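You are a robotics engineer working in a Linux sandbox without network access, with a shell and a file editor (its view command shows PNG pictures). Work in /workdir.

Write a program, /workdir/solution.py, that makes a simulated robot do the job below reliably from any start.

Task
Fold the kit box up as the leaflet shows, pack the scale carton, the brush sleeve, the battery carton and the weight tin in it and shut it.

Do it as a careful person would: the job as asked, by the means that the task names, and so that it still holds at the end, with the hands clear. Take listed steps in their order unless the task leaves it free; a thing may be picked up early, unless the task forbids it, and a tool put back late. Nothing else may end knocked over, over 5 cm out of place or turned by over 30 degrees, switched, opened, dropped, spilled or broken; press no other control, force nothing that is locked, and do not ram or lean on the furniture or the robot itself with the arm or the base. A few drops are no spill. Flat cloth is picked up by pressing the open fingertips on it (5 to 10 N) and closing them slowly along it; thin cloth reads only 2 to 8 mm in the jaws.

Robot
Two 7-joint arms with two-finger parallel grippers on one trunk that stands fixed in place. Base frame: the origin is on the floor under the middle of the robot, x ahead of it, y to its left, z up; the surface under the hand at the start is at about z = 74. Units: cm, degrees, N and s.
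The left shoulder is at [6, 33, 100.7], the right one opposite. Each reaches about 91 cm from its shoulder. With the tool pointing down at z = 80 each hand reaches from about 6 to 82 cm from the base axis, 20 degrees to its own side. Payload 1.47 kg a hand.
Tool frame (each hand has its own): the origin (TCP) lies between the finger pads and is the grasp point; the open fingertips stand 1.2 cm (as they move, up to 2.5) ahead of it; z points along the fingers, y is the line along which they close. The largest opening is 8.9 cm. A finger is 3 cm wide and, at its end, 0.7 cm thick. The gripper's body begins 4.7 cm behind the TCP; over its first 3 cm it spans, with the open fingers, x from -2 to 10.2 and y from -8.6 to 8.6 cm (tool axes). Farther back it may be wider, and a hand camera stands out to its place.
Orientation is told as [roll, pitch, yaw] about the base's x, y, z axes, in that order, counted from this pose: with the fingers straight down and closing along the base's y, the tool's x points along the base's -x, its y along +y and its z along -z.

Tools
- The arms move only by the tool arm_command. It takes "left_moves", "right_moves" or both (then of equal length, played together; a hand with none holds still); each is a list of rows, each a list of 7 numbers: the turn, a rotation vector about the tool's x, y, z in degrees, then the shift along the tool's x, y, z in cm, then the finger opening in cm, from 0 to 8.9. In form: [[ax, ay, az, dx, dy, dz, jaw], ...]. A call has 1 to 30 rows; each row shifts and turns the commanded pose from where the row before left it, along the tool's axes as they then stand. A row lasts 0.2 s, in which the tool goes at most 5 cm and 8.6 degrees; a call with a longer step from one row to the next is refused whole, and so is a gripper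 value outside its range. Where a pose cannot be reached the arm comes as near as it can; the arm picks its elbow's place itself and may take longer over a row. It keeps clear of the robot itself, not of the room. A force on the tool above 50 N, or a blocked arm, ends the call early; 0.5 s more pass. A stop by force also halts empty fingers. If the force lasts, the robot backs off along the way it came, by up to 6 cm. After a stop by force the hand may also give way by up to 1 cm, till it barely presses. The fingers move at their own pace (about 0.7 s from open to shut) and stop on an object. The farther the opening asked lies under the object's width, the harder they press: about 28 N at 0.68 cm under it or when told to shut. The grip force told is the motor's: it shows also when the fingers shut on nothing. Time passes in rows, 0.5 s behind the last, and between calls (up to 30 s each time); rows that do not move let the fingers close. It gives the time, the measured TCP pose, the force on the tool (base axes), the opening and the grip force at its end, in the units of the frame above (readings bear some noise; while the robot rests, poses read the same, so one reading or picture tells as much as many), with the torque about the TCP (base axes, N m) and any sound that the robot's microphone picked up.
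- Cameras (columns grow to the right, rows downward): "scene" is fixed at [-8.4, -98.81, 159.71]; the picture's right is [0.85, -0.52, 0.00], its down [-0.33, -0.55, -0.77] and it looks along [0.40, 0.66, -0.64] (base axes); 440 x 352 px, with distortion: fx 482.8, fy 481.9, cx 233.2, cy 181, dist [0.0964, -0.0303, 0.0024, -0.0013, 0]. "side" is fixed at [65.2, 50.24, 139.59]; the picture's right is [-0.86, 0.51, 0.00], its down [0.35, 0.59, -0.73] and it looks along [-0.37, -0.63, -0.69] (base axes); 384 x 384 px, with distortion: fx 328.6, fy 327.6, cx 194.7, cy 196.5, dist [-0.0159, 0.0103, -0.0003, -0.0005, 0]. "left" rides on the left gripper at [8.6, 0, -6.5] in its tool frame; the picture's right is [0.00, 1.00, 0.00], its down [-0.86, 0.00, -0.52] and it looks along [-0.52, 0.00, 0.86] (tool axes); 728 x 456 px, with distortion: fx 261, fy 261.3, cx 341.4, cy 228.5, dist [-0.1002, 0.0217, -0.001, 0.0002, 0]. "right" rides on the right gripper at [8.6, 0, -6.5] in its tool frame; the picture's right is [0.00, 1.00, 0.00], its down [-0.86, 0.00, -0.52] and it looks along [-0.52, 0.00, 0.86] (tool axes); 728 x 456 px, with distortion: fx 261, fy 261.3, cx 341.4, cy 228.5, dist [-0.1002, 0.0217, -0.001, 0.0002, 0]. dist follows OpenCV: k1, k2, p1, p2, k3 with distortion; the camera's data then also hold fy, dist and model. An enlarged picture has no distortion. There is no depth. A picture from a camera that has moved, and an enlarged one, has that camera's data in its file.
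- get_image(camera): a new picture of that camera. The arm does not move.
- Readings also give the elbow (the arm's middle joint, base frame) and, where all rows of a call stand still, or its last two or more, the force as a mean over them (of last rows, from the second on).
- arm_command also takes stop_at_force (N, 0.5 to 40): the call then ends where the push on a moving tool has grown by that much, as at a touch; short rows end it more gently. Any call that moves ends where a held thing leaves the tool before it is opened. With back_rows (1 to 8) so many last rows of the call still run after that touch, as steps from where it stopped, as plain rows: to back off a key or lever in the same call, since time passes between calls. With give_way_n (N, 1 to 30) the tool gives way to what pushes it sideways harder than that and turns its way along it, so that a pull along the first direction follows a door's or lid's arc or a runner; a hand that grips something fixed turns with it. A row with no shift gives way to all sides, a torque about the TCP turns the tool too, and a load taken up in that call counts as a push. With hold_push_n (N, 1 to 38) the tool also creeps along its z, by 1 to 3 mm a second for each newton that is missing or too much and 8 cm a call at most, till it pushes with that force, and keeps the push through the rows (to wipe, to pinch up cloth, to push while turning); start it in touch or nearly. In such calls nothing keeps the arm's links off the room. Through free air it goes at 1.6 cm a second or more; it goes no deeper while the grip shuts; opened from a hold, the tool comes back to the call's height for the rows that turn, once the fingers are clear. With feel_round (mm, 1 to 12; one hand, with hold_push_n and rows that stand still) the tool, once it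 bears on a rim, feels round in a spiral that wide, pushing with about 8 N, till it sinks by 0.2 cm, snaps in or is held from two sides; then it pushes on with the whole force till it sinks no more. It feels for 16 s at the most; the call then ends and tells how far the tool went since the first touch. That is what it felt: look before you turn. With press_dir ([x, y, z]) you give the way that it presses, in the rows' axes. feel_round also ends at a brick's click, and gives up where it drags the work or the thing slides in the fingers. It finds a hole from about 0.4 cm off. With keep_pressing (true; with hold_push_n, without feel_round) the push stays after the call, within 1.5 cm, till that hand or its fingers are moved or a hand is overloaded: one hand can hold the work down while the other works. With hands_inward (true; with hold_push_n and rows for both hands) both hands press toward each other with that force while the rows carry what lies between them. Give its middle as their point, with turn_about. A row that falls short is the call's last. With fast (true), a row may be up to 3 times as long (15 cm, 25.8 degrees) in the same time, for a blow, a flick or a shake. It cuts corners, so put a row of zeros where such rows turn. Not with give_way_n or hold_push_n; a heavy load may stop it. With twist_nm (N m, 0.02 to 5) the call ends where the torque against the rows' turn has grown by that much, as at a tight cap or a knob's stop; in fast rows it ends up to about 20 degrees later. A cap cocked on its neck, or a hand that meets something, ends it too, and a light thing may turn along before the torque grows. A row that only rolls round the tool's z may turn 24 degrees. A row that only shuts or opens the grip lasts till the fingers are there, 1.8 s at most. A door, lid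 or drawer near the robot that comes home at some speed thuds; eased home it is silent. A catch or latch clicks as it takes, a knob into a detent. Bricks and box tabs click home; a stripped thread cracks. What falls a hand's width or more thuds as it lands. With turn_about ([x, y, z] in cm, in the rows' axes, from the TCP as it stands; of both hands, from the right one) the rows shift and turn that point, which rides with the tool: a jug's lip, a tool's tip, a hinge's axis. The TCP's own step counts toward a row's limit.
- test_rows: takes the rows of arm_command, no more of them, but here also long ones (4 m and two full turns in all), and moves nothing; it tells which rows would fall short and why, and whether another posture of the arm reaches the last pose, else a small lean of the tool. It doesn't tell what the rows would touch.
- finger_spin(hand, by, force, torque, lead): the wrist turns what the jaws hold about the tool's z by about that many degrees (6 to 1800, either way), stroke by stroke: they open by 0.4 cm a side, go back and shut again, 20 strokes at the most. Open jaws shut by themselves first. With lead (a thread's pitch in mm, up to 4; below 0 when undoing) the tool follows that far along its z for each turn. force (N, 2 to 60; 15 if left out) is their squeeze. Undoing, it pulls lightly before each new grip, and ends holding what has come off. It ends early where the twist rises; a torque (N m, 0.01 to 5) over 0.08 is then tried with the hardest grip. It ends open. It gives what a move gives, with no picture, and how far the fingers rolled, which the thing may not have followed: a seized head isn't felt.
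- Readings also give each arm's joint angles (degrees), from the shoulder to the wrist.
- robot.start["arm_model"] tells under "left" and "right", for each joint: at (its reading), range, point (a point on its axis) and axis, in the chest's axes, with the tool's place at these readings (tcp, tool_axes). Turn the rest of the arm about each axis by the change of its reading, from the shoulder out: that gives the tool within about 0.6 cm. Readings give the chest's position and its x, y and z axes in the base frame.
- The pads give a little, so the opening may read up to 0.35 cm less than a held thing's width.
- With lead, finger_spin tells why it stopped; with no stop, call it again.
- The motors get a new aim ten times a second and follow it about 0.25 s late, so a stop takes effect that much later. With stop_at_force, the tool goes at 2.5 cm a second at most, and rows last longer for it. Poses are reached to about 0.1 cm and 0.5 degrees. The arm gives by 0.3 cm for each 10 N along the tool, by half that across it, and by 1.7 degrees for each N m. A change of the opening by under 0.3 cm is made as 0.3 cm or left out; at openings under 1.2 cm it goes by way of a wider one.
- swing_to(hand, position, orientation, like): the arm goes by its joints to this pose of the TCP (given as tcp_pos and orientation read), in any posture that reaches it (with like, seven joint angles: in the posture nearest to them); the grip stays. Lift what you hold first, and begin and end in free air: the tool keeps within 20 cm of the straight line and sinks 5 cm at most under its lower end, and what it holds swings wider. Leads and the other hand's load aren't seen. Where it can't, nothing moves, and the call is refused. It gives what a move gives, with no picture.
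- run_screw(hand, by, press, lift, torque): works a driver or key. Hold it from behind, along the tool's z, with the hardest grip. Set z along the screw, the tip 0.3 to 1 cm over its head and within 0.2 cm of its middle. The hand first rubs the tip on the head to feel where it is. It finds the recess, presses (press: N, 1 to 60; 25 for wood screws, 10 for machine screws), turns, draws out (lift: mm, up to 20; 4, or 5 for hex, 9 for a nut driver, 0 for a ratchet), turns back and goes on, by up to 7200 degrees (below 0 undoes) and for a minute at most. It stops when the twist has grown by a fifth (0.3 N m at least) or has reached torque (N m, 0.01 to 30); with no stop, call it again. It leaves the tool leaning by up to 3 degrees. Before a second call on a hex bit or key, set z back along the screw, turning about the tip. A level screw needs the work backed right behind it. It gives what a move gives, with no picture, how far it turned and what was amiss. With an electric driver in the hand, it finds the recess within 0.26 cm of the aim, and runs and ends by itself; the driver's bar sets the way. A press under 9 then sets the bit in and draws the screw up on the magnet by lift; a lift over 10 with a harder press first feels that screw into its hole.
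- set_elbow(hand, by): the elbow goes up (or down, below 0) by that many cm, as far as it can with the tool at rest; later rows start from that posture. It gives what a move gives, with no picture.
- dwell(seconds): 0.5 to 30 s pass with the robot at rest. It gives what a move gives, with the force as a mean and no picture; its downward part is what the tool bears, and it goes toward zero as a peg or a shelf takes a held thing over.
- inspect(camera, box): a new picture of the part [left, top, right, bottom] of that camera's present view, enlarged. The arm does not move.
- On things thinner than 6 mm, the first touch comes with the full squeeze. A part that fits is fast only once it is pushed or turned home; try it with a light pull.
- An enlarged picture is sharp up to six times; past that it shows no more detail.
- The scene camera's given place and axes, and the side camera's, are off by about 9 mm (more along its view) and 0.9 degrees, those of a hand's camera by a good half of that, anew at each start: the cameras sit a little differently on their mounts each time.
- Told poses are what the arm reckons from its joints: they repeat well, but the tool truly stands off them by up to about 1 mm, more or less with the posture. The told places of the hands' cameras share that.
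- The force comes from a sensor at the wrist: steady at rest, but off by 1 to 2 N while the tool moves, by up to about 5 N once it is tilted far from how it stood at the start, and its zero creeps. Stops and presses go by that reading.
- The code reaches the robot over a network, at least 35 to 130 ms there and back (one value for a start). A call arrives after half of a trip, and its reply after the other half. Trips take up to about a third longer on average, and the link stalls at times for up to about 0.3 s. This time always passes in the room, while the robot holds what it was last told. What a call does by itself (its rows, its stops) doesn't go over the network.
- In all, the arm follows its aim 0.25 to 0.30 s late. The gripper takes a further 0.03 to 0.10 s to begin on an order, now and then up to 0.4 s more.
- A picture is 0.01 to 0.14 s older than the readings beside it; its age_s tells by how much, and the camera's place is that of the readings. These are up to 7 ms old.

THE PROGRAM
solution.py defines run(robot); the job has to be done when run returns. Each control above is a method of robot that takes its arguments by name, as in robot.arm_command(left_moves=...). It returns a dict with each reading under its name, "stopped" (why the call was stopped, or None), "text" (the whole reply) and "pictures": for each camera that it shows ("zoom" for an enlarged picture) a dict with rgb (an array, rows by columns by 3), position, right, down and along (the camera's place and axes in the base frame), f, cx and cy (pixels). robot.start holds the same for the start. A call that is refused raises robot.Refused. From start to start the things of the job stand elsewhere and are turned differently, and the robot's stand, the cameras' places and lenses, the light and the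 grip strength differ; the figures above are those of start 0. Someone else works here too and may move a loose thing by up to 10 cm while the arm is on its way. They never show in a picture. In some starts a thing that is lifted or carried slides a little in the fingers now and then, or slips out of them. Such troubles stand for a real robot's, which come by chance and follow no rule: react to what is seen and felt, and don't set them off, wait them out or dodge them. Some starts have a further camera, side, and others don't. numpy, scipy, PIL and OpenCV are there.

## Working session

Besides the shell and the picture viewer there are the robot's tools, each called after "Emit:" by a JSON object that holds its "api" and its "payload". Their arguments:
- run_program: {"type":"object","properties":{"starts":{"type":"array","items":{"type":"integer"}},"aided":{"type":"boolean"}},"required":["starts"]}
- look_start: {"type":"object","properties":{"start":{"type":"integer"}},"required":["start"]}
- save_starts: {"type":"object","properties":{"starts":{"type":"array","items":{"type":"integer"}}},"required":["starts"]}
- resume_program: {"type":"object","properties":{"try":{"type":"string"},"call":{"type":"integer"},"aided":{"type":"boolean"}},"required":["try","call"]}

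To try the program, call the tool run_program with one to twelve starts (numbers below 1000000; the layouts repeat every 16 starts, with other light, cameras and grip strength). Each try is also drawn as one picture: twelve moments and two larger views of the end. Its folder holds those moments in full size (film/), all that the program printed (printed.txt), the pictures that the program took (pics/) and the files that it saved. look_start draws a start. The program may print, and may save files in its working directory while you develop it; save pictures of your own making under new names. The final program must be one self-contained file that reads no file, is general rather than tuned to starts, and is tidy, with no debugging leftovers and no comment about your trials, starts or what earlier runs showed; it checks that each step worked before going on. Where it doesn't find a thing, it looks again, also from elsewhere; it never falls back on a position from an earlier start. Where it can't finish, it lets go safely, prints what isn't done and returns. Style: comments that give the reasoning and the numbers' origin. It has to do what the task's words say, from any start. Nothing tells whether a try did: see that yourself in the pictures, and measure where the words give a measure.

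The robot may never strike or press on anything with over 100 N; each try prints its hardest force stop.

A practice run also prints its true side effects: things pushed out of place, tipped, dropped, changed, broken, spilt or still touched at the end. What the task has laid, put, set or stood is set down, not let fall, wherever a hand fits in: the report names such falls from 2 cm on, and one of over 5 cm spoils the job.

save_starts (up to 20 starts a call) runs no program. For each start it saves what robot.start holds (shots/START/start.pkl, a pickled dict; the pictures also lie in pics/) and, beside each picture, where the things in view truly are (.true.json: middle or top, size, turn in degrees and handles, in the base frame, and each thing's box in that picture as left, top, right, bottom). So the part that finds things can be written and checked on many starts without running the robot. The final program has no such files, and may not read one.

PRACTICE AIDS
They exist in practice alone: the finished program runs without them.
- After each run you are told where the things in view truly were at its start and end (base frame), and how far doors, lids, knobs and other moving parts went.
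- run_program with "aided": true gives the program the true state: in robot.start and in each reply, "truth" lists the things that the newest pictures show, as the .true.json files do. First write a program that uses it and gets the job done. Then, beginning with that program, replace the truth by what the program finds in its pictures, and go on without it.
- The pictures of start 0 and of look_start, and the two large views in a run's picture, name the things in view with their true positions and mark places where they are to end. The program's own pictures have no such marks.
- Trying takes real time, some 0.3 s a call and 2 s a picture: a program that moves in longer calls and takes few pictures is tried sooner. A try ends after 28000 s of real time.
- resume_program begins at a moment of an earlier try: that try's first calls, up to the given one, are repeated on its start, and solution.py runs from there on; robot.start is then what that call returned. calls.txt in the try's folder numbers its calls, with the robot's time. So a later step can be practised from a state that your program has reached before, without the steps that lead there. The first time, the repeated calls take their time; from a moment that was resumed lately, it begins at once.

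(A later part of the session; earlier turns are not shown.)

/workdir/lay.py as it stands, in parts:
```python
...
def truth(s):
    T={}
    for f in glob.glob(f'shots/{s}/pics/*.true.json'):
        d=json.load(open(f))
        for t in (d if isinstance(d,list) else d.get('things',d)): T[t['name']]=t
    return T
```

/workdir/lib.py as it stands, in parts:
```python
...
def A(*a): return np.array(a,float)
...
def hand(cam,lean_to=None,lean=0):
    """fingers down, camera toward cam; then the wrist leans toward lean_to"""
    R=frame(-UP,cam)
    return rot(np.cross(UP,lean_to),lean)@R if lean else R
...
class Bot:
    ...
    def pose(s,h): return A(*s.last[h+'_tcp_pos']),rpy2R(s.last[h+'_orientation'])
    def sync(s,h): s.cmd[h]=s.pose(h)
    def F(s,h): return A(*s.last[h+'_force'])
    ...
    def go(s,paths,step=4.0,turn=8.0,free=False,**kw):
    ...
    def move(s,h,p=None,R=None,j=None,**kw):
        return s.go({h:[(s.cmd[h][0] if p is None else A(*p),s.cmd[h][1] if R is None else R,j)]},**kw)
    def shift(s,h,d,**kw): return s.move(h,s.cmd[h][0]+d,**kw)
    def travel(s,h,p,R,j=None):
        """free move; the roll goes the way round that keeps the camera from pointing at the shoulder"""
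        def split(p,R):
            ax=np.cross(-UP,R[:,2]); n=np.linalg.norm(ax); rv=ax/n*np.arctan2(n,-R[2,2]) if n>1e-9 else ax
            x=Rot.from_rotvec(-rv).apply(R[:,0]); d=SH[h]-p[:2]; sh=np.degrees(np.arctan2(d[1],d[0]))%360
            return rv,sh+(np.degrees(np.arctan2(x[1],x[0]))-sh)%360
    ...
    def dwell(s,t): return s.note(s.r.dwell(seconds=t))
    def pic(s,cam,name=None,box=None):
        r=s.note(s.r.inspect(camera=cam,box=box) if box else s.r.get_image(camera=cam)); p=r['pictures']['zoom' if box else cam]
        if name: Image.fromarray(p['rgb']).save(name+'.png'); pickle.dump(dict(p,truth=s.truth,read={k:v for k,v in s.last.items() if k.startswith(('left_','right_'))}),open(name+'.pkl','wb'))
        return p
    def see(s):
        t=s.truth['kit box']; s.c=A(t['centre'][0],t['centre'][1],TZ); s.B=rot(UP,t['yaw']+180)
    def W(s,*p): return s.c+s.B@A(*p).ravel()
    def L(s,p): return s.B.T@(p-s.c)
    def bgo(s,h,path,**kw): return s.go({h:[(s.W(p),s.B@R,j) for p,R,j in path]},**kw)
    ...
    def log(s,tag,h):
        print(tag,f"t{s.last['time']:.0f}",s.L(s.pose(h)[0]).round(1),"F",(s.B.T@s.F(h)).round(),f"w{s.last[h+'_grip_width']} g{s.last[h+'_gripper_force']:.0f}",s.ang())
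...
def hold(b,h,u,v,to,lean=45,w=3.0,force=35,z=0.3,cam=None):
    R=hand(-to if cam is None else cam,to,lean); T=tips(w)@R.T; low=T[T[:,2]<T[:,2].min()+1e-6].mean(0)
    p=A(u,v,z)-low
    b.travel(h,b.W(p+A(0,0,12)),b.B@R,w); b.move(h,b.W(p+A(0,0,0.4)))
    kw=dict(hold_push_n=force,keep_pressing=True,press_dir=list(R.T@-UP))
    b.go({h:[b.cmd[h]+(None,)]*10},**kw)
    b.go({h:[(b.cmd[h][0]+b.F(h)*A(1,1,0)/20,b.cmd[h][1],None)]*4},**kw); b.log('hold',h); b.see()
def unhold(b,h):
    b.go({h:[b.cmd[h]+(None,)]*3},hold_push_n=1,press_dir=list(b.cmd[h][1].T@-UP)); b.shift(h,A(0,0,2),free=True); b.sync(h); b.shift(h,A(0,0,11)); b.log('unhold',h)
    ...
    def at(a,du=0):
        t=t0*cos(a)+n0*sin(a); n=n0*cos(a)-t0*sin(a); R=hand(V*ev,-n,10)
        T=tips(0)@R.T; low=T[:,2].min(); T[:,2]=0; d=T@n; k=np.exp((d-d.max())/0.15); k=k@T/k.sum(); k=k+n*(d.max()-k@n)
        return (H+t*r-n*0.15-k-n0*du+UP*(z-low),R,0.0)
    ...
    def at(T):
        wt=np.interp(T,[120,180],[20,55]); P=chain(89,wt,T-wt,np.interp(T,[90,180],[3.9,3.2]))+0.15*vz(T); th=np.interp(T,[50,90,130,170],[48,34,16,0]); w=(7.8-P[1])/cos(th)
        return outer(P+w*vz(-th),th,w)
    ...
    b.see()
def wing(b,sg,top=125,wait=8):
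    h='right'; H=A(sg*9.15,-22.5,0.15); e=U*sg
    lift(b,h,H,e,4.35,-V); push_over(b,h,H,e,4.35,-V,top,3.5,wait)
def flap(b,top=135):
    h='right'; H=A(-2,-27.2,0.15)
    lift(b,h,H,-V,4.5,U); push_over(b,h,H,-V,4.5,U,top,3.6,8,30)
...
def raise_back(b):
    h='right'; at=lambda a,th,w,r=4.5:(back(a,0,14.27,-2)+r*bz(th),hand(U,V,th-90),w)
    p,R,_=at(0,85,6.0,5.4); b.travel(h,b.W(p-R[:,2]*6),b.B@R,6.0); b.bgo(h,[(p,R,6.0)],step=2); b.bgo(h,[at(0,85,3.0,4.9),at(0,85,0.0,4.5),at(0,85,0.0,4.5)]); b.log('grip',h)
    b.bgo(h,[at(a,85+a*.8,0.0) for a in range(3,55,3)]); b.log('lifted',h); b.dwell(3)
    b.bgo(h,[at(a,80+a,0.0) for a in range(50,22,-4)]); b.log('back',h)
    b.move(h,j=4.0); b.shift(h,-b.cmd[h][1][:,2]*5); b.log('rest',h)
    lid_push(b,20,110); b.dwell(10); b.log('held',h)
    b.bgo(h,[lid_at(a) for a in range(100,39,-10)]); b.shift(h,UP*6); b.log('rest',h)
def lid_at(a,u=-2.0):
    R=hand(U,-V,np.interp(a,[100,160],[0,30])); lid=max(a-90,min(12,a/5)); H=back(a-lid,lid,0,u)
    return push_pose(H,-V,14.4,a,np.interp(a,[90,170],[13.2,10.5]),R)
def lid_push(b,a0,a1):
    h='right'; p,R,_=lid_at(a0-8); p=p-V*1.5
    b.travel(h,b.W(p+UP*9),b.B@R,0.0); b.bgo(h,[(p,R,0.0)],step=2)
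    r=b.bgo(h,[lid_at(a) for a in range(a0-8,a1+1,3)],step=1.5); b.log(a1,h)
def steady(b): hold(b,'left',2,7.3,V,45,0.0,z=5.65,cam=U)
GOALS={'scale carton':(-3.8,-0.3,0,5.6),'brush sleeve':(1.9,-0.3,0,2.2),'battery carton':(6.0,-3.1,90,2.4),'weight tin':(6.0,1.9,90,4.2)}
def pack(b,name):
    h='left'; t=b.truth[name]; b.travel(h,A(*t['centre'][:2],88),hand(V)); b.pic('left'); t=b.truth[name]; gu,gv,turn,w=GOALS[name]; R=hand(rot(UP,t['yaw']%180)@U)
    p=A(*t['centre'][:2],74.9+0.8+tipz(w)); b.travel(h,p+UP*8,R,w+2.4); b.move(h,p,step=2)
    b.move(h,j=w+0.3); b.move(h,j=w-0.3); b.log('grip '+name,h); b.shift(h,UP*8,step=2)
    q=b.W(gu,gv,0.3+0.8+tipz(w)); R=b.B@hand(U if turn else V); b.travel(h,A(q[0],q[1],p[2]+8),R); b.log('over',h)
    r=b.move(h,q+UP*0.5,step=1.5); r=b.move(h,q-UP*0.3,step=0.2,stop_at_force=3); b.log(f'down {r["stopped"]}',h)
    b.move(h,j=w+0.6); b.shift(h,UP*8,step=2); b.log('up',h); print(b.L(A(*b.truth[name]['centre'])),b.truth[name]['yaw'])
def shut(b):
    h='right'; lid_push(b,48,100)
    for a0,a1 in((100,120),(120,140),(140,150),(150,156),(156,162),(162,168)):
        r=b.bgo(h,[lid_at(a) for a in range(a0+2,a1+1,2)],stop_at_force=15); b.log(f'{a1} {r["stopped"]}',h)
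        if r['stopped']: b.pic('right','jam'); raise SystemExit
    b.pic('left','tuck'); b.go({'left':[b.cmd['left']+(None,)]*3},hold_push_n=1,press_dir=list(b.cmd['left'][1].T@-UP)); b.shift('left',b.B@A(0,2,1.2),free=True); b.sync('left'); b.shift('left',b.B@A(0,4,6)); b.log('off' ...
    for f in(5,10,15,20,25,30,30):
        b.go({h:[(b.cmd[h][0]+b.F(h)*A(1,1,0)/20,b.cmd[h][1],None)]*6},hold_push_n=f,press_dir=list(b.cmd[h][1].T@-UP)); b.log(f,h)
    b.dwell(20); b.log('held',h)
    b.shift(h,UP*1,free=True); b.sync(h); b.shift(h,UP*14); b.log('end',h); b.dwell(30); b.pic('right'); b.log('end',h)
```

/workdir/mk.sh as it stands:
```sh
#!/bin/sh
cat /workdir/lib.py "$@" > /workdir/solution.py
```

View /workdir/runs/053_start7/film/11_789s.png

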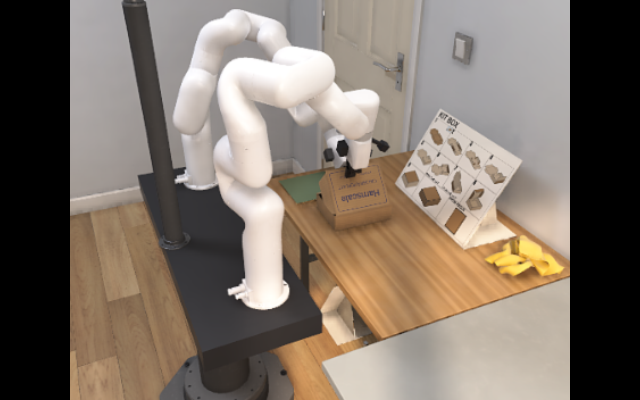

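View /workdir/v/ortho.png

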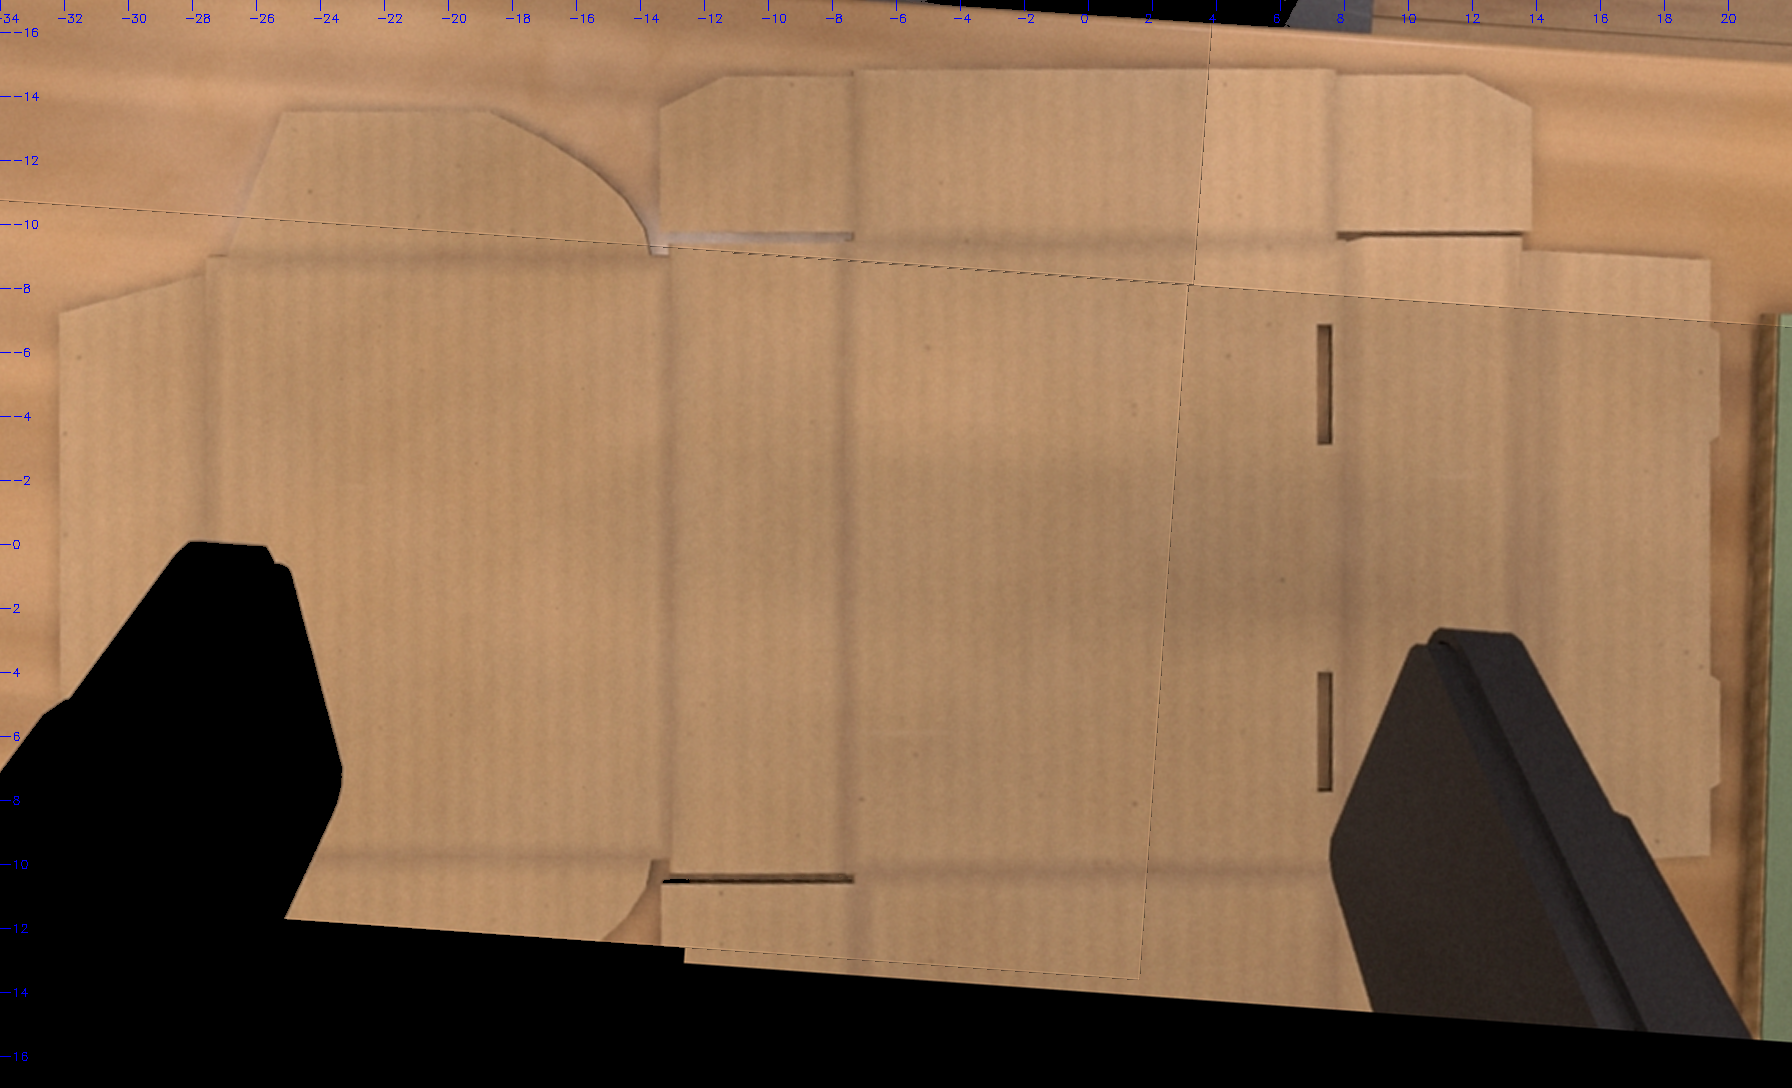

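View /workdir/runs/053_start7/jam.png

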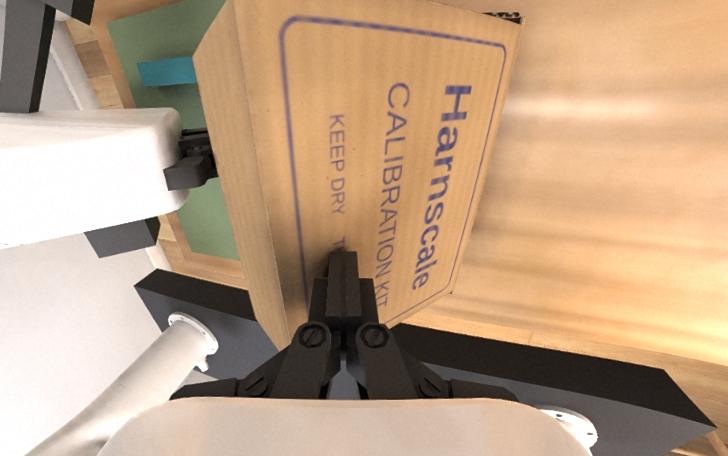

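```bash
cd /workdir && tail -1 runs/052_start7/calls.txt; cat > exp/e13.py <<'E'
def fine(b,tag):
    b.pic('scene'); b.pic('right'); print(tag,b.F('right').round(),b.L(b.pose('right')[0]).round(2),' '.join(f"{''.join(w[0] for w in n.split()[2:])}={t['now']}" for n,t in sorted(b.truth.items()) if 'now' in t))
def run(robot):
    b=Bot(robot); b.jaw={'left':0.0,'right':0.0}; h='right'; b.pic('scene'); b.see()
    fine(b,'0'); b.dwell(30); b.dwell(30); fine(b,'60')
    R=hand(U); b.travel(h,b.W(0,4.5,13),b.B@R)
    for z in(9.5,8.8,8.3,7.9,7.5,7.0):
        b.move(h,b.W(0,4.5,z),step=0.3); fine(b,z)
    b.dwell(30); fine(b,'held')
    for z in(7.6,8.0,8.4,8.8,9.4,10,11):
        b.move(h,b.W(0,4.5,z),step=0.1); fine(b,z)
E
./mk.sh exp/e13.py
```

```text
381 840.8 s dwell
```

Emit:
{"api": "resume_program", "payload": {"try": "052_start7", "call": 381, "aided": true}}

```text
start 7: the program ran to its end; ended at 961 s after 51 calls; force stops 0; side effects: none; picture: runs/054_start7/film.png
truly, at the start (base frame, cm): kit box middle [46.5, -15.5, 74.1], turned -179.0 degrees; scale carton middle [54.6, 13.2, 75.9], turned -90.0 degrees; kit box inside top [46.5, -15.7, 74.3], turned -179.0 degrees; brush sleeve middle [46.6, 13.2, 75.7], turned -90.0 degrees; battery carton middle [40.6, 14.1, 75.7], turned -90.0 degrees; weight tin middle [34.1, 12.1, 75.8], turned -90.0 degrees; kit box right side middle [34.2, -15.7, 74.1], turned to 0.0 degrees (shut 90.0, open 0.0); kit box back wall middle [46.7, -25.9, 74.1], turned to -0.0 degrees (shut 90.0, open 0.0); kit box front wall middle [46.4, -5.2, 74.1], turned to -0.0 degrees (shut 90.0, open 0.0); kit box right back ear middle [34.4, -26.0, 74.1], turned to 0.0 degrees (shut 90.0, open 0.0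); kit box right front ear middle [34.1, -5.5, 74.1], turned to -0.0 degrees (shut 90.0, open 0.0); kit box wall top middle [46.3, -2.2, 74.1], turned to -0.0 degrees (shut 90.0, open 0.0); kit box left side middle [58.9, -15.4, 74.1], turned to 0.0 degrees (shut 90.0, open 0.0); kit box inner wall middle [46.3, 0.7, 74.1], turned to -0.0 degrees (shut 90.0, open 0.0); kit box left back ear middle [59.0, -25.6, 74.1], turned to 0.0 degrees (shut 90.0, open 0.0); kit box lid middle [46.8, -35.7, 74.1], turned to 0.0 degrees (shut 90.0, open 0.0)
truly, at the end (base frame, cm): kit box middle [44.4, -7.3, 74.1], turned 178.0 degrees; brush sleeve middle [48.9, 12.8, 75.7], turned -86.0 degrees; weight tin middle [51.1, -5.9, 75.2], turned 178.0 degrees; kit box wall top middle [44.6, 0.1, 79.4], turned to 91.7 degrees (shut 90.0, open 0.0); kit box lid middle [44.4, -8.0, 79.6], turned to 91.0 degrees (shut 90.0, open 0.0); kit box lid flap middle [44.6, -1.3, 77.6], turned to 102.4 degrees (shut 90.0, open 0.0); kit box front wall middle [44.6, 0.4, 76.8], turned to 89.5 degrees (shut 90.0, open 0.0); kit box inner wall middle [44.6, -0.3, 76.8], turned to 87.5 degrees (shut 90.0, open 0.0); goods board middle [44.6, 13.2, 74.4], turned -90.0 degrees; kit box left front ear middle [51.3, -0.2, 76.8], turned to 89.6 degrees (shut 90.0, open 0.0); kit box right lid wing middle [35.1, -7.4, 77.6], turned to 88.2 degrees (shut 90.0, open 0.0); kit box left lid wing middle [53.7, -7.9, 77.6], turned to 88.2 degrees (shut 90.0, open 0.0); kit box right side middle [34.8, -7.0, 76.8], turned to 90.3 degrees (shut 90.0, open 0.0); kit box left side middle [54.0, -7.6, 76.8], turned to 90.3 degrees (shut 90.0, open 0.0); kit box back wall middle [44.2, -15.1, 76.8], turned to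 87.5 degrees (shut 90.0, open 0.0); kit box left back ear middle [50.9, -14.8, 76.8], turned to 89.5 degrees (shut 90.0, open 0.0)
truly, parts that move: kit box right side turns from 90 (shut) to 0 (open) degrees: 0 at the start, 0 to 90.3 on the way, 90.3 at the end; kit box back wall turns from 90 (shut) to 0 (open) degrees: -0 at the start, -0 to 91.1 on the way, 87.5 at the end; kit box front wall turns from 90 (shut) to 0 (open) degrees: -0 at the start, -0 to 89.5 on the way, 89.5 at the end; kit box right back ear turns from 90 (shut) to 0 (open) degrees: 0 at the start, 0 to 0 on the way, 0 at the end; kit box right front ear turns from 90 (shut) to 0 (open) degrees: -0 at the start, -0 to -0 on the way, -0 at the end; kit box wall top turns from 90 (shut) to 0 (open) degrees: -0 at the start, -0 to 91.8 on the way, 91.7 at the end; kit box left side turns from 90 (shut) to 0 (open) degrees: 0 at the start, 0 to 90.3 on the way, 90.3 at the end; kit box inner wall turns from 90 (shut) to 0 (open) degrees: -0 at the start, -0 to 87.5 on the way, 87.5 at the end
0 [-0. -1.  0.] [-2.05  1.5  14.71] bw=86.9 fw=89.5 iw=87.5 lbe=89.5 llw=88.3 ls=90.3 l=84.5 lf=102.7 rlw=88.3 rs=90.3 wt=91.7
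60 [-0. -1.  1.] [-2.05  1.5  14.71] bw=86.9 fw=89.5 iw=87.5 lbe=89.5 llw=88.3 ls=90.3 l=84.5 lf=102.7 rlw=88.3 rs=90.3 wt=91.7
9.5 [0. 1. 1.] [-0.07  4.52  9.58] bw=87.1 fw=89.5 iw=87.5 lbe=89.5 lfe=89.6 llw=88.2 ls=90.3 l=85.9 lf=102.7 rlw=88.3 rs=90.3 wt=91.7
8.8 [0. 0. 1.] [-0.09  4.48  8.8 ] bw=87.3 fw=89.5 iw=87.5 lbe=89.5 lfe=89.6 llw=88.2 ls=90.3 l=89.1 lf=102.7 rlw=88.2 rs=90.3 wt=91.7
8.3 [0. 0. 1.] [-0.05  4.49  8.34] bw=87.5 fw=89.5 iw=87.5 lbe=89.5 lfe=89.6 llw=88.2 ls=90.3 l=91.0 lf=102.7 rlw=88.2 rs=90.3 wt=91.7
7.9 [-0.  1.  2.] [-0.06  4.52  8.01] bw=87.6 fw=89.5 iw=87.5 lbe=89.5 lfe=89.6 llw=88.1 ls=90.3 l=92.4 lf=102.7 rlw=88.2 rs=90.3 wt=91.7
7.5 [0. 2. 3.] [-0.04  4.52  7.63] bw=88.1 fw=89.5 iw=87.5 lbe=89.5 lfe=89.6 llw=88.1 ls=90.3 l=93.7 lf=102.7 rlw=88.2 rs=90.3 wt=91.7
7.0 [-2.  2.  6.] [-0.1   4.6   7.33] bw=89.6 fw=89.5 iw=87.5 lbe=89.6 lfe=89.6 llw=88.1 ls=90.3 l=93.6 lf=102.7 rlw=88.2 rs=90.3 wt=91.7
held [-2.  1.  6.] [-0.06  4.54  7.32] bw=89.1 fw=89.5 iw=87.5 lbe=89.6 lfe=89.6 llw=88.1 ls=90.3 l=94.1 lf=103.2 rlw=88.2 rs=90.3 wt=91.7
7.6 [-0.  0.  1.] [-0.07  4.48  7.63] bw=88.1 fw=89.5 iw=87.5 lbe=89.5 lfe=89.6 llw=88.1 ls=90.3 l=93.7 lf=102.4 rlw=88.2 rs=90.3 wt=91.7
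8.0 [-0.  0.  1.] [-0.09  4.45  7.96] bw=87.7 fw=89.5 iw=87.5 lbe=89.5 lfe=89.6 llw=88.1 ls=90.3 l=92.5 lf=102.4 rlw=88.2 rs=90.3 wt=91.7
8.4 [0. 0. 0.] [-0.12  4.45  8.4 ] bw=87.5 fw=89.5 iw=87.5 lbe=89.5 lfe=89.6 llw=88.2 ls=90.3 l=91.0 lf=102.4 rlw=88.2 rs=90.3 wt=91.7
8.8 [-0.  0.  0.] [-0.09  4.46  8.82] bw=87.5 fw=89.5 iw=87.5 lbe=89.5 lfe=89.6 llw=88.2 ls=90.3 l=91.0 lf=102.4 rlw=88.2 rs=90.3 wt=91.7
9.4 [-1.  0.  0.] [-0.09  4.44  9.37] bw=87.5 fw=89.5 iw=87.5 lbe=89.5 lfe=89.6 llw=88.2 ls=90.3 l=91.0 lf=102.4 rlw=88.2 rs=90.3 wt=91.7
10 [-0.  0.  0.] [-0.13  4.46  9.98] bw=87.5 fw=89.5 iw=87.5 lbe=89.5 lfe=89.6 llw=88.2 ls=90.3 l=91.0 lf=102.4 rlw=88.2 rs=90.3 wt=91.7
11 [-0.  0.  0.] [-0.15  4.45 11.  ] bw=87.5 fw=89.5 iw=87.5 lbe=89.5 lfe=89.6 llw=88.2 ls=90.3 l=91.0 lf=102.4 rlw=88.2 rs=90.3 wt=91.7
```

```bash
cd /workdir
cat > exp/e13.py <<'E'
def fine(b,tag):
    b.pic('scene'); print(tag,b.F('right').round(1),b.L(b.pose('right')[0]).round(2),' '.join(f"{''.join(w[0] for w in n.split()[2:])}={t['now']}" for n,t in sorted(b.truth.items()) if 'now' in t and n.split()[-1] in('lid','side','ear') or n=='kit box back wall'))
def run(robot):
    b=Bot(robot); b.jaw={'left':0.0,'right':0.0}; h='right'; b.pic('scene'); b.see()
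    b.dwell(30); b.dwell(30); fine(b,'60')
    def off():
        b.shift(h,UP*0.8,free=True); b.sync(h); b.shift(h,UP*2.5,step=0.3); fine(b,' off'); b.shift(h,-UP*1.5,step=0.5)
    off()
    b.shift('left',b.B@A(0,8,5))
    b.move(h,b.W(-1,4.6,11),b.B@hand(U),step=0.5); fine(b,'front')
    for f in(10,14,18,22,26):
        for k in range(2): r=b.go({h:[(b.cmd[h][0]+b.F(h)*A(1,1,0)/20,b.cmd[h][1],None)]*8},hold_push_n=f,press_dir=list(b.cmd[h][1].T@-UP))
        fine(b,f); off()
E
./mk.sh exp/e13.py
```

```text
(no output)
```

Emit:
{"api": "resume_program", "payload": {"try": "051_start7", "call": 360, "aided": true}}

```text
start 7: the program ran to its end; ended at 931 s after 46 calls; force stops 0; side effects: kit lid is still touched; picture: runs/055_start7/film.png
truly, at the start (base frame, cm): kit box middle [46.5, -15.5, 74.1], turned -179.0 degrees; scale carton middle [54.6, 13.2, 75.9], turned -90.0 degrees; kit box inside top [46.5, -15.7, 74.3], turned -179.0 degrees; brush sleeve middle [46.6, 13.2, 75.7], turned -90.0 degrees; battery carton middle [40.6, 14.1, 75.7], turned -90.0 degrees; weight tin middle [34.1, 12.1, 75.8], turned -90.0 degrees; kit box right side middle [34.2, -15.7, 74.1], turned to 0.0 degrees (shut 90.0, open 0.0); kit box back wall middle [46.7, -25.9, 74.1], turned to -0.0 degrees (shut 90.0, open 0.0); kit box front wall middle [46.4, -5.2, 74.1], turned to -0.0 degrees (shut 90.0, open 0.0); kit box right back ear middle [34.4, -26.0, 74.1], turned to 0.0 degrees (shut 90.0, open 0.0); kit box right front ear middle [34.1, -5.5, 74.1], turned to -0.0 degrees (shut 90.0, open 0.0); kit box wall top middle [46.3, -2.2, 74.1], turned to -0.0 degrees (shut 90.0, open 0.0); kit box left side middle [58.9, -15.4,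 74.1], turned to 0.0 degrees (shut 90.0, open 0.0); kit box inner wall middle [46.3, 0.7, 74.1], turned to -0.0 degrees (shut 90.0, open 0.0); kit box left back ear middle [59.0, -25.6, 74.1], turned to 0.0 degrees (shut 90.0, open 0.0); kit box lid middle [46.8, -35.7, 74.1], turned to 0.0 degrees (shut 90.0, open 0.0)
truly, at the end (base frame, cm): kit box middle [44.8, -7.1, 74.1], turned 178.0 degrees; brush sleeve middle [48.9, 12.8, 75.7], turned -86.0 degrees; weight tin middle [51.5, -5.8, 75.2], turned 179.0 degrees; kit box wall top middle [45.0, 0.2, 79.4], turned to 91.7 degrees (shut 90.0, open 0.0); kit box lid flap middle [45.0, -1.3, 76.8], turned to 101.9 degrees (shut 90.0, open 0.0); kit box inner wall middle [45.0, -0.2, 76.8], turned to 87.6 degrees (shut 90.0, open 0.0); kit box lid middle [44.8, -7.8, 79.2], turned to 94.4 degrees (shut 90.0, open 0.0); kit box front wall middle [45.0, 0.5, 76.8], turned to 89.5 degrees (shut 90.0, open 0.0); kit box right lid wing middle [35.5, -7.3, 77.2], turned to 88.1 degrees (shut 90.0, open 0.0); kit box right side middle [35.1, -6.9, 76.8], turned to 89.8 degrees (shut 90.0, open 0.0); kit box left lid wing middle [54.0, -7.9, 77.2], turned to 88.1 degrees (shut 90.0, open 0.0); kit box back wall middle [44.6, -14.9, 76.8], turned to 87.7 degrees (shut 90.0, open 0.0); kit box left side middle [54.5, -7.4, 76.8], turned to 89.8 degrees (shut 90.0, open 0.0); kit box left back ear middle [51.3, -14.7, 76.8], turned to 89.5 degrees (shut 90.0, open 0.0); goods board middle [44.6, 13.2, 74.4], turned -90.0 degrees; leaflet middle [75.8, -17.7, 87.3], turned -93.0 degrees
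truly, parts that move: kit box right side turns from 90 (shut) to 0 (open) degrees: 0 at the start, 0 to 89.8 on the way, 89.8 at the end; kit box back wall turns from 90 (shut) to 0 (open) degrees: -0 at the start, -0 to 91 on the way, 87.7 at the end; kit box front wall turns from 90 (shut) to 0 (open) degrees: -0 at the start, -0 to 89.5 on the way, 89.5 at the end; kit box right back ear turns from 90 (shut) to 0 (open) degrees: 0 at the start, 0 to 0 on the way, 0 at the end; kit box right front ear turns from 90 (shut) to 0 (open) degrees: -0 at the start, -0 to -0 on the way, -0 at the end; kit box wall top turns from 90 (shut) to 0 (open) degrees: -0 at the start, -0 to 91.8 on the way, 91.7 at the end; kit box left side turns from 90 (shut) to 0 (open) degrees: 0 at the start, 0 to 89.8 on the way, 89.8 at the end; kit box inner wall turns from 90 (shut) to 0 (open) degrees: -0 at the start, -0 to 87.6 on the way, 87.6 at the end
60 [-0.4 -0.9  1.7] [-1.93  1.49  7.77] bw=90.5 lbe=90.0 ls=89.4 l=90.3 rs=89.4
 off [-0.5 -1.2  0.7] [-1.92  1.42 11.02] bw=86.1 lbe=89.3 ls=89.4 l=76.9 rs=89.4
front [-0.3  0.1  0.5] [-1.    4.62 11.06] bw=86.5 lbe=89.4 ls=89.4 l=80.3 rs=89.4
10 [-2.2  1.5  8.6] [-1.05  4.89  7.66] bw=90.5 lbe=90.1 ls=89.4 l=91.1 rs=89.4
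 off [-0.4  0.3  0.7] [-1.09  4.64 10.53] bw=86.7 lbe=89.4 ls=89.4 l=82.3 rs=89.4
14 [-3.  -0.1 14. ] [-1.08  4.97  7.27] bw=90.5 lbe=91.1 ls=89.6 l=92.7 rs=89.6
 off [ 0.  -0.2  0.7] [-1.2   4.71  9.83] bw=87.0 lbe=89.4 ls=89.6 l=85.1 rs=89.6
18 [-2.  -1.2 18.8] [-1.23  4.95  7.27] bw=90.5 lbe=90.0 ls=89.6 l=92.8 rs=89.6
 off [-0.3  0.   0.8] [-1.47  4.65  9.51] bw=87.1 lbe=89.4 ls=89.6 l=86.2 rs=89.6
22 [-1.4 -0.6 22. ] [-1.49  4.9   7.26] bw=90.1 lbe=92.4 ls=89.8 l=93.1 rs=89.8
 off [-0.3  0.3  0.4] [-1.94  4.56  9.22] bw=87.2 lbe=89.4 ls=89.8 l=87.5 rs=89.8
26 [-1.3 -1.5 26.6] [-1.76  4.86  7.24] bw=90.1 lbe=89.7 ls=89.8 l=93.2 rs=89.8
 off [-0.3 -0.1  0.5] [-2.18  4.39  9.02] bw=87.3 lbe=89.4 ls=89.8 l=88.2 rs=89.8
```

```bash
cd /workdir && cat > exp/e13.py <<'E'
def fine(b,tag):
    b.pic('scene'); print(tag,b.last['time'],b.F('right').round(1),b.L(b.pose('right')[0]).round(2),' '.join(f"{''.join(w[0] for w in n.split()[2:])}={t['now']}" for n,t in sorted(b.truth.items()) if 'now' in t and n.split()[-1] in('lid','side','wing') or n=='kit box back wall'))
def run(robot):
    b=Bot(robot); b.jaw={'left':0.0,'right':0.0}; h='right'; b.pic('scene'); b.see()
    def off():
        b.shift(h,UP*0.8,free=True); b.sync(h); p=b.cmd[h][0]; b.move(h,b.W(-1,2,16),step=0.3); fine(b,' off'); b.move(h,b.W(-1,4.6,9),step=0.5)
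    b.shift('left',b.B@A(0,8,5))
    b.shift(h,UP*1.5,free=True); b.sync(h); off()
    for n in(0,1,2,4):
        b.go({h:[b.cmd[h]+(None,)]*12},hold_push_n=8,keep_pressing=True,press_dir=list(b.cmd[h][1].T@-UP))
        for k in range(n): b.dwell(30)
        fine(b,n); off()
E
./mk.sh exp/e13.py
```

```text
(no output)
```

Emit:
{"api": "resume_program", "payload": {"try": "051_start7", "call": 360, "aided": true}}

```text
start 7: the program ran to its end; ended at 1098 s after 38 calls; force stops 0; side effects: kit lid is still touched; picture: runs/056_start7/film.png
truly, at the start (base frame, cm): kit box middle [46.5, -15.5, 74.1], turned -179.0 degrees; scale carton middle [54.6, 13.2, 75.9], turned -90.0 degrees; kit box inside top [46.5, -15.7, 74.3], turned -179.0 degrees; brush sleeve middle [46.6, 13.2, 75.7], turned -90.0 degrees; battery carton middle [40.6, 14.1, 75.7], turned -90.0 degrees; weight tin middle [34.1, 12.1, 75.8], turned -90.0 degrees; kit box right side middle [34.2, -15.7, 74.1], turned to 0.0 degrees (shut 90.0, open 0.0); kit box back wall middle [46.7, -25.9, 74.1], turned to -0.0 degrees (shut 90.0, open 0.0); kit box front wall middle [46.4, -5.2, 74.1], turned to -0.0 degrees (shut 90.0, open 0.0); kit box right back ear middle [34.4, -26.0, 74.1], turned to 0.0 degrees (shut 90.0, open 0.0); kit box right front ear middle [34.1, -5.5, 74.1], turned to -0.0 degrees (shut 90.0, open 0.0); kit box wall top middle [46.3, -2.2, 74.1], turned to -0.0 degrees (shut 90.0, open 0.0); kit box left side middle [58.9, -15.4, 74.1], turned to 0.0 degrees (shut 90.0, open 0.0); kit box inner wall middle [46.3, 0.7, 74.1], turned to -0.0 degrees (shut 90.0, open 0.0); kit box left back ear middle [59.0, -25.6, 74.1], turned to 0.0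 degrees (shut 90.0, open 0.0); kit box lid middle [46.8, -35.7, 74.1], turned to 0.0 degrees (shut 90.0, open 0.0)
truly, at the end (base frame, cm): kit box middle [44.9, -7.1, 74.1], turned 178.0 degrees; brush sleeve middle [48.9, 12.8, 75.7], turned -86.0 degrees; weight tin middle [51.6, -5.8, 75.2], turned 178.0 degrees; kit box wall top middle [45.2, 0.3, 79.4], turned to 91.6 degrees (shut 90.0, open 0.0); kit box lid flap middle [45.1, -0.9, 78.6], turned to 103.1 degrees (shut 90.0, open 0.0); kit box lid middle [44.9, -7.7, 80.1], turned to 86.2 degrees (shut 90.0, open 0.0); kit box inner wall middle [45.2, -0.1, 76.8], turned to 87.7 degrees (shut 90.0, open 0.0); kit box front wall middle [45.2, 0.6, 76.8], turned to 89.5 degrees (shut 90.0, open 0.0); kit box right lid wing middle [35.6, -6.9, 78.1], turned to 88.1 degrees (shut 90.0, open 0.0); kit box right side middle [35.2, -6.7, 76.8], turned to 89.6 degrees (shut 90.0, open 0.0); kit box left lid wing middle [54.2, -7.6, 78.1], turned to 88.0 degrees (shut 90.0, open 0.0); kit box left side middle [54.6, -7.4, 76.8], turned to 89.6 degrees (shut 90.0, open 0.0); kit box back wall middle [44.6, -14.8, 76.8], turned to 88.3 degrees (shut 90.0, open 0.0); kit box left back ear middle [51.4, -14.7, 76.8], turned to 89.5 degrees (shut 90.0, open 0.0); goods board middle [44.6, 13.2, 74.4], turned -90.0 degrees; leaflet middle [75.8, -17.7, 87.3], turned -93.0 degrees
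truly, parts that move: kit box right side turns from 90 (shut) to 0 (open) degrees: 0 at the start, 0 to 89.7 on the way, 89.6 at the end; kit box back wall turns from 90 (shut) to 0 (open) degrees: -0 at the start, -0 to 91 on the way, 88.3 at the end; kit box front wall turns from 90 (shut) to 0 (open) degrees: -0 at the start, -0 to 89.5 on the way, 89.5 at the end; kit box right back ear turns from 90 (shut) to 0 (open) degrees: 0 at the start, 0 to 0 on the way, 0 at the end; kit box right front ear turns from 90 (shut) to 0 (open) degrees: -0 at the start, -0 to -0 on the way, -0 at the end; kit box wall top turns from 90 (shut) to 0 (open) degrees: -0 at the start, -0 to 91.8 on the way, 91.6 at the end; kit box left side turns from 90 (shut) to 0 (open) degrees: 0 at the start, 0 to 89.7 on the way, 89.6 at the end; kit box inner wall turns from 90 (shut) to 0 (open) degrees: -0 at the start, -0 to 87.7 on the way, 87.7 at the end
 off 823.1 [ 0.1 -1.2  0.7] [-0.83  1.96 15.93] bw=82.8 llw=87.4 ls=89.4 l=61.5 rlw=88.1 rs=89.4
0 830.0 [-2.3 -2.4  7.4] [-0.87  4.6   8.75] bw=90.5 llw=87.9 ls=89.4 l=85.4 rlw=88.1 rs=89.4
 off 836.6 [-0.3 -1.1  0.8] [-0.92  1.87 16.01] bw=82.7 llw=87.4 ls=89.4 l=61.2 rlw=88.1 rs=89.4
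1 874.1 [-2.3 -2.   7. ] [-0.9   4.53  7.14] bw=90.5 llw=88.1 ls=89.6 l=92.8 rlw=88.1 rs=89.6
 off 881.7 [-0.4 -0.8  0.5] [-0.89  2.08 15.9 ] bw=83.8 llw=87.7 ls=89.6 l=65.2 rlw=88.1 rs=89.6
2 949.8 [-1.4 -1.   7.5] [-0.83  4.82  7.11] bw=90.1 llw=88.1 ls=89.7 l=93.2 rlw=88.1 rs=89.7
 off 957.5 [-0.4 -1.   0.6] [-0.94  1.9  15.97] bw=84.0 llw=87.8 ls=89.7 l=65.7 rlw=88.1 rs=89.6
4 1086.8 [-1.3 -0.7  7.5] [-0.85  4.65  7.08] bw=89.7 llw=88.1 ls=89.6 l=93.5 rlw=88.1 rs=89.6
 off 1094.5 [-0.5 -1.2  0.4] [-0.93  2.04 16.15] bw=83.9 llw=87.7 ls=89.6 l=65.5 rlw=88.1 rs=89.6
```

```bash
cd /workdir
python3 - <<'E'
s=open('/workdir/lib.py').read()
s=s.replace("def wing(b,sg,top=125,wait=8):","def wing(b,sg,top=150,wait=12):").replace("def flap(b,top=135):","def flap(b,top=122):")
s=s.replace("def steady(b): hold(b,'left',2,7.3,V,45,0.0,z=5.65,cam=U)","def steady(b): hold(b,'left',3,7.3,V,25,0.0,z=5.65,cam=V)").replace("def lid_at(a,u=-2.0)","def lid_at(a,u=-3.5)")
s=s.replace("at(0,85,","at(0,75,").replace("at(a,85+a*.8,0.0)","at(a,75+a*.9,0.0)").replace("at(a,80+a,0.0)","at(a,72+a,0.0)")
s=s.replace("b.move(h,j=w+0.3); b.move(h,j=w-0.3); b.log('grip '+name,h); b.shift(h,UP*8,step=2)","b.move(h,j=w+0.3); b.move(h,j=w-0.3); b.log('grip '+name,h); b.dwell(1); f=b.F(h); b.shift(h,UP*8,step=2); b.dwell(1); print('weight',f-b.F(h))\n    if b.last['left_grip_width']<w-0.2: return pack(b,name)")
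a=s.index("def shut(b):")
s=s[:a]+'''def shut(b):
    h='right'; lid_push(b,42,100)
    def on(a0,a1):
        r=b.bgo(h,[lid_at(a) for a in range(a0+2,a1+1,2)],stop_at_force=15); b.log(f'{a1} {r["stopped"]}',h)
        if r['stopped']: b.pic('right','jam'); raise SystemExit
    on(100,124)
    b.go({'left':[b.cmd['left']+(None,)]*3},hold_push_n=1,press_dir=list(b.cmd['left'][1].T@-UP)); b.shift('left',UP*0.6,free=True); b.sync('left'); b.log('off','left'); b.pic('right'); b.see()
    R=hand(V,V,10); tk=lambda v:(A(3,v,6.15)-R@A(-1.6,0,2.5),R,0.0)
    b.bgo('left',[tk(11)],step=1); on(124,140); on(140,156)
    b.bgo('left',[tk(5.8)],step=0.4); b.log('tuck','left'); b.pic('right','tuck'); on(156,162); on(162,168)
    b.bgo('left',[tk(10)],step=1); b.shift('left',b.B@A(0,3,5)); b.log('off','left')
    for f in(5,10,20,20):
        b.go({h:[(b.cmd[h][0]+b.F(h)*A(1,1,0)/20,b.cmd[h][1],None)]*8},hold_push_n=f,press_dir=list(b.cmd[h][1].T@-UP)); b.log(f,h)
    b.dwell(10); b.log('held',h)
    b.go({h:[b.cmd[h]+(None,)]*3},hold_push_n=1,press_dir=list(b.cmd[h][1].T@-UP)); b.shift(h,UP*2,step=0.1,free=True); b.sync(h); b.shift(h,UP*12); b.log('end',h); b.dwell(30); b.pic('right'); b.log('end',h)
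'''
open('/workdir/lib.py','w').write(s)
E
cat > exp/e13.py <<'E'
def run(robot):
    b=Bot(robot); b.jaw={'left':0.0,'right':0.0}; h='right'
    b.pic('scene'); b.see()
    b.shift(h,UP*5); b.move(h,b.W(8,-32,18)); flap(b)
    unhold(b,'left'); steady(b); raise_back(b); unhold(b,'left')
    b.pic('scene'); b.see()
    for n in GOALS: pack(b,n)
    b.see(); steady(b); shut(b)
E
./mk.sh exp/e13.py; grep -n "dwell" runs/050_start7/calls.txt | tail -3; sed -n '235,242p' runs/050_start7/calls.txt
```

```text
209:209 507.3 s dwell
236:236 572.8 s dwell
262:262 637.5 s dwell
235 560.2 s arm_command
236 572.8 s dwell
237 575.7 s arm_command
238 576.7 s arm_command
239 577.8 s arm_command
240 579.1 s arm_command
241 582.4 s arm_command
242 583.2 s arm_command
```

Emit:
{"api": "resume_program", "payload": {"try": "050_start7", "call": 238, "aided": true}}

```text
start 7: the program ran to its end; ended at 903 s after 167 calls; force stops 0; side effects: none; picture: runs/057_start7/film.png
truly, at the start (base frame, cm): kit box middle [46.5, -15.5, 74.1], turned -179.0 degrees; scale carton middle [54.6, 13.2, 75.9], turned -90.0 degrees; kit box inside top [46.5, -15.7, 74.3], turned -179.0 degrees; brush sleeve middle [46.6, 13.2, 75.7], turned -90.0 degrees; battery carton middle [40.6, 14.1, 75.7], turned -90.0 degrees; weight tin middle [34.1, 12.1, 75.8], turned -90.0 degrees; kit box right side middle [34.2, -15.7, 74.1], turned to 0.0 degrees (shut 90.0, open 0.0); kit box back wall middle [46.7, -25.9, 74.1], turned to -0.0 degrees (shut 90.0, open 0.0); kit box front wall middle [46.4, -5.2, 74.1], turned to -0.0 degrees (shut 90.0, open 0.0); kit box right back ear middle [34.4, -26.0, 74.1], turned to 0.0 degrees (shut 90.0, open 0.0); kit box right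 front ear middle [34.1, -5.5, 74.1], turned to -0.0 degrees (shut 90.0, open 0.0); kit box wall top middle [46.3, -2.2, 74.1], turned to -0.0 degrees (shut 90.0, open 0.0); kit box left side middle [58.9, -15.4, 74.1], turned to 0.0 degrees (shut 90.0, open 0.0); kit box inner wall middle [46.3, 0.7, 74.1], turned to -0.0 degrees (shut 90.0, open 0.0); kit box left back ear middle [59.0, -25.6, 74.1], turned to 0.0 degrees (shut 90.0, open 0.0); kit box lid middle [46.8, -35.7, 74.1], turned to 0.0 degrees (shut 90.0, open 0.0)
truly, at the end (base frame, cm): kit box middle [45.5, -4.9, 74.1], turned 177.0 degrees; scale carton middle [41.8, -5.0, 75.3], turned -93.0 degrees; kit box inside top [45.5, -5.1, 74.3], turned 177.0 degrees; brush sleeve middle [47.5, -5.2, 75.1], turned -93.0 degrees; battery carton middle [51.4, -8.4, 75.1], turned 177.0 degrees; weight tin middle [51.7, -3.4, 75.2], turned 177.0 degrees; kit box wall top middle [45.9, 2.4, 79.5], turned to 84.3 degrees (shut 90.0, open 0.0); kit box front wall middle [45.9, 2.8, 76.8], turned to 89.5 degrees (shut 90.0, open 0.0); kit box inner wall middle [45.8, 2.0, 76.9], turned to 94.9 degrees (shut 90.0, open 0.0); kit box lid flap middle [45.8, 1.6, 76.6], turned to 84.9 degrees (shut 90.0, open 0.0); goods board middle [44.6, 13.2, 74.4], turned -90.0 degrees; kit box lid middle [45.4, -5.6, 79.1], turned to 94.9 degrees (shut 90.0, open 0.0); kit box right lid wing middle [36.2, -4.9, 77.1], turned to 88.1 degrees (shut 90.0, open 0.0); kit box right side middle [35.8, -4.4, 76.8], turned to 89.7 degrees (shut 90.0, open 0.0); kit box left side middle [55.1, -5.4, 76.8], turned to 89.7 degrees (shut 90.0, open 0.0); kit box left lid wing middle [54.7, -5.9, 77.1], turned to 88.1 degrees (shut 90.0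, open 0.0)
truly, parts that move: kit box right side turns from 90 (shut) to 0 (open) degrees: 0 at the start, 0 to 89.7 on the way, 89.7 at the end; kit box back wall turns from 90 (shut) to 0 (open) degrees: -0 at the start, -0.1 to 90.5 on the way, 87.8 at the end; kit box front wall turns from 90 (shut) to 0 (open) degrees: -0 at the start, -0 to 90.5 on the way, 89.5 at the end; kit box right back ear turns from 90 (shut) to 0 (open) degrees: 0 at the start, 0 to 90 on the way, 89.5 at the end; kit box right front ear turns from 90 (shut) to 0 (open) degrees: -0 at the start, -0 to 90.8 on the way, 89.6 at the end; kit box wall top turns from 90 (shut) to 0 (open) degrees: -0 at the start, -0 to 84.5 on the way, 84.3 at the end; kit box left side turns from 90 (shut) to 0 (open) degrees: 0 at the start, 0 to 89.7 on the way, 89.7 at the end; kit box inner wall turns from 90 (shut) to 0 (open) degrees: -0 at the start, -0 to 94.9 on the way, 94.9 at the end
[ 4.9  0.5 13.2]
grip brush sleeve t741 [ 2.8 17.9  4.2] F [-0. -0. -0.] w2.16 g6 
weight [-0.2  0.   0.3]
over t749 [ 1.9 -0.2 12.2] F [-0. -0. -1.] w2.16 g7 
down stopped in row 4 (left hand): the force on the tool changed by as much as was asked; the commanded pose now lies on the row's line, as far along as the tool got t752 [ 1.9 -0.3  3.6] F [-0. -0. -0.] w2.16 g7 
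up t755 [ 1.9 -0.2 11.6] F [-1. -0. -0.] w2.83 g0 
[ 2.   -0.27  1.1 ] -91.0
grip battery carton t763 [-5.2 19.   4.2] F [-0. -0. -0.] w2.41 g18 
weight [0.  0.1 0.7]
over t772 [ 5.9 -3.2 12.2] F [-0. -0. -1.] w2.41 g19 
down stopped in row 4 (left hand): the force on the tool changed by as much as was asked; the commanded pose now lies on the row's line, as far along as the tool got t776 [ 5.9 -3.1  3.6] F [ 0. -0. -0.] w2.41 g19 
up t778 [ 5.8 -3.1 11.6] F [-0. -0. -0.] w3.0 g0 
[ 6.06 -3.19  1.1 ] 179.0
grip weight tin t788 [-11.6  16.9   4.1] F [ 0. -0.  0.] w4.2 g19 
weight [ 0.1 -0.3  1.7]
over t799 [ 5.9  1.9 12. ] F [-0. -0. -1.] w4.2 g19 
down stopped in row 4 (left hand): the force on the tool changed by as much as was asked; the commanded pose now lies on the row's line, as far along as the tool got t802 [6.  1.8 3.5] F [ 0. -0. -0.] w4.2 g19 
up t805 [ 6.   1.9 11.5] F [-0. -0. -0.] w4.8 g0 
[6.07 1.81 1.2 ] 179.0
hold t815 [3.3 7.  8.3] F [-1.  1. 34.] w0.0 g19 box=(45.7, -5.1, 179, 0)
100 t823 [-3.5 -7.  19.7] F [-1. -0.  0.] w0.0 g20 lid=11
124 None t827 [-3.5 -2.3 17.5] F [-1. -1.  1.] w0.0 g21 lid=33
off t829 [2.2 7.5 8.6] F [0. 0. 0.] w0.0 g18 
140 None t834 [-3.6 -0.3 14.9] F [ 0. -1.  1.] w0.0 g20 lid=49 rbe=90 box=(45.6, -4.9, 178, 0)
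156 None t836 [-3.6  0.9 12. ] F [ 0. -1.  1.] w0.0 g20 bw=90 lid=65 box=(45.6, -4.8, 177, 0)
tuck t839 [3.1 7.9 8.3] F [-1.  2.  0.] w0.0 g19 llw=87 lid=64 lf=109
162 None t841 [-3.5  1.2 10.9] F [ 0. -2.  3.] w0.0 g21 lid=72 lf=112
168 None t842 [-3.5  1.3  9.9] F [-1. -4.  5.] w0.0 g21 bw=89 llw=88 lid=78 lf=113
off t845 [ 3.1 15.1 13.4] F [ 0. -0. -0.] w0.0 g19 lid=80 lf=96
5 t847 [-3.6  1.2  9.1] F [-1. -1.  2.] w0.0 g20 bw=87 lid=86 lf=92 rbe=89
10 t850 [-3.6  1.2  7.6] F [-0. -0.  3.] w0.0 g20 bw=88 lid=94 lf=86 rbe=90 rs=90
20 t852 [-3.6  1.3  7.3] F [-7. -2. 20.] w0.0 g20 bw=89
20 t854 [-3.6  1.2  7.3] F [-1. -1. 19.] w0.0 g20 bw=88 lid=95 lf=85
held t865 [-3.6  1.2  7.3] F [-1. -1. 19.] w0.0 g20 
end t872 [-4.   1.  21.3] F [-1. -1.  0.] w0.0 g20 ls=90 box=(45.5, -4.9, 177, 0)
end t902 [-3.9  1.1 21.3] F [-0. -1.  0.] w0.0 g20
```

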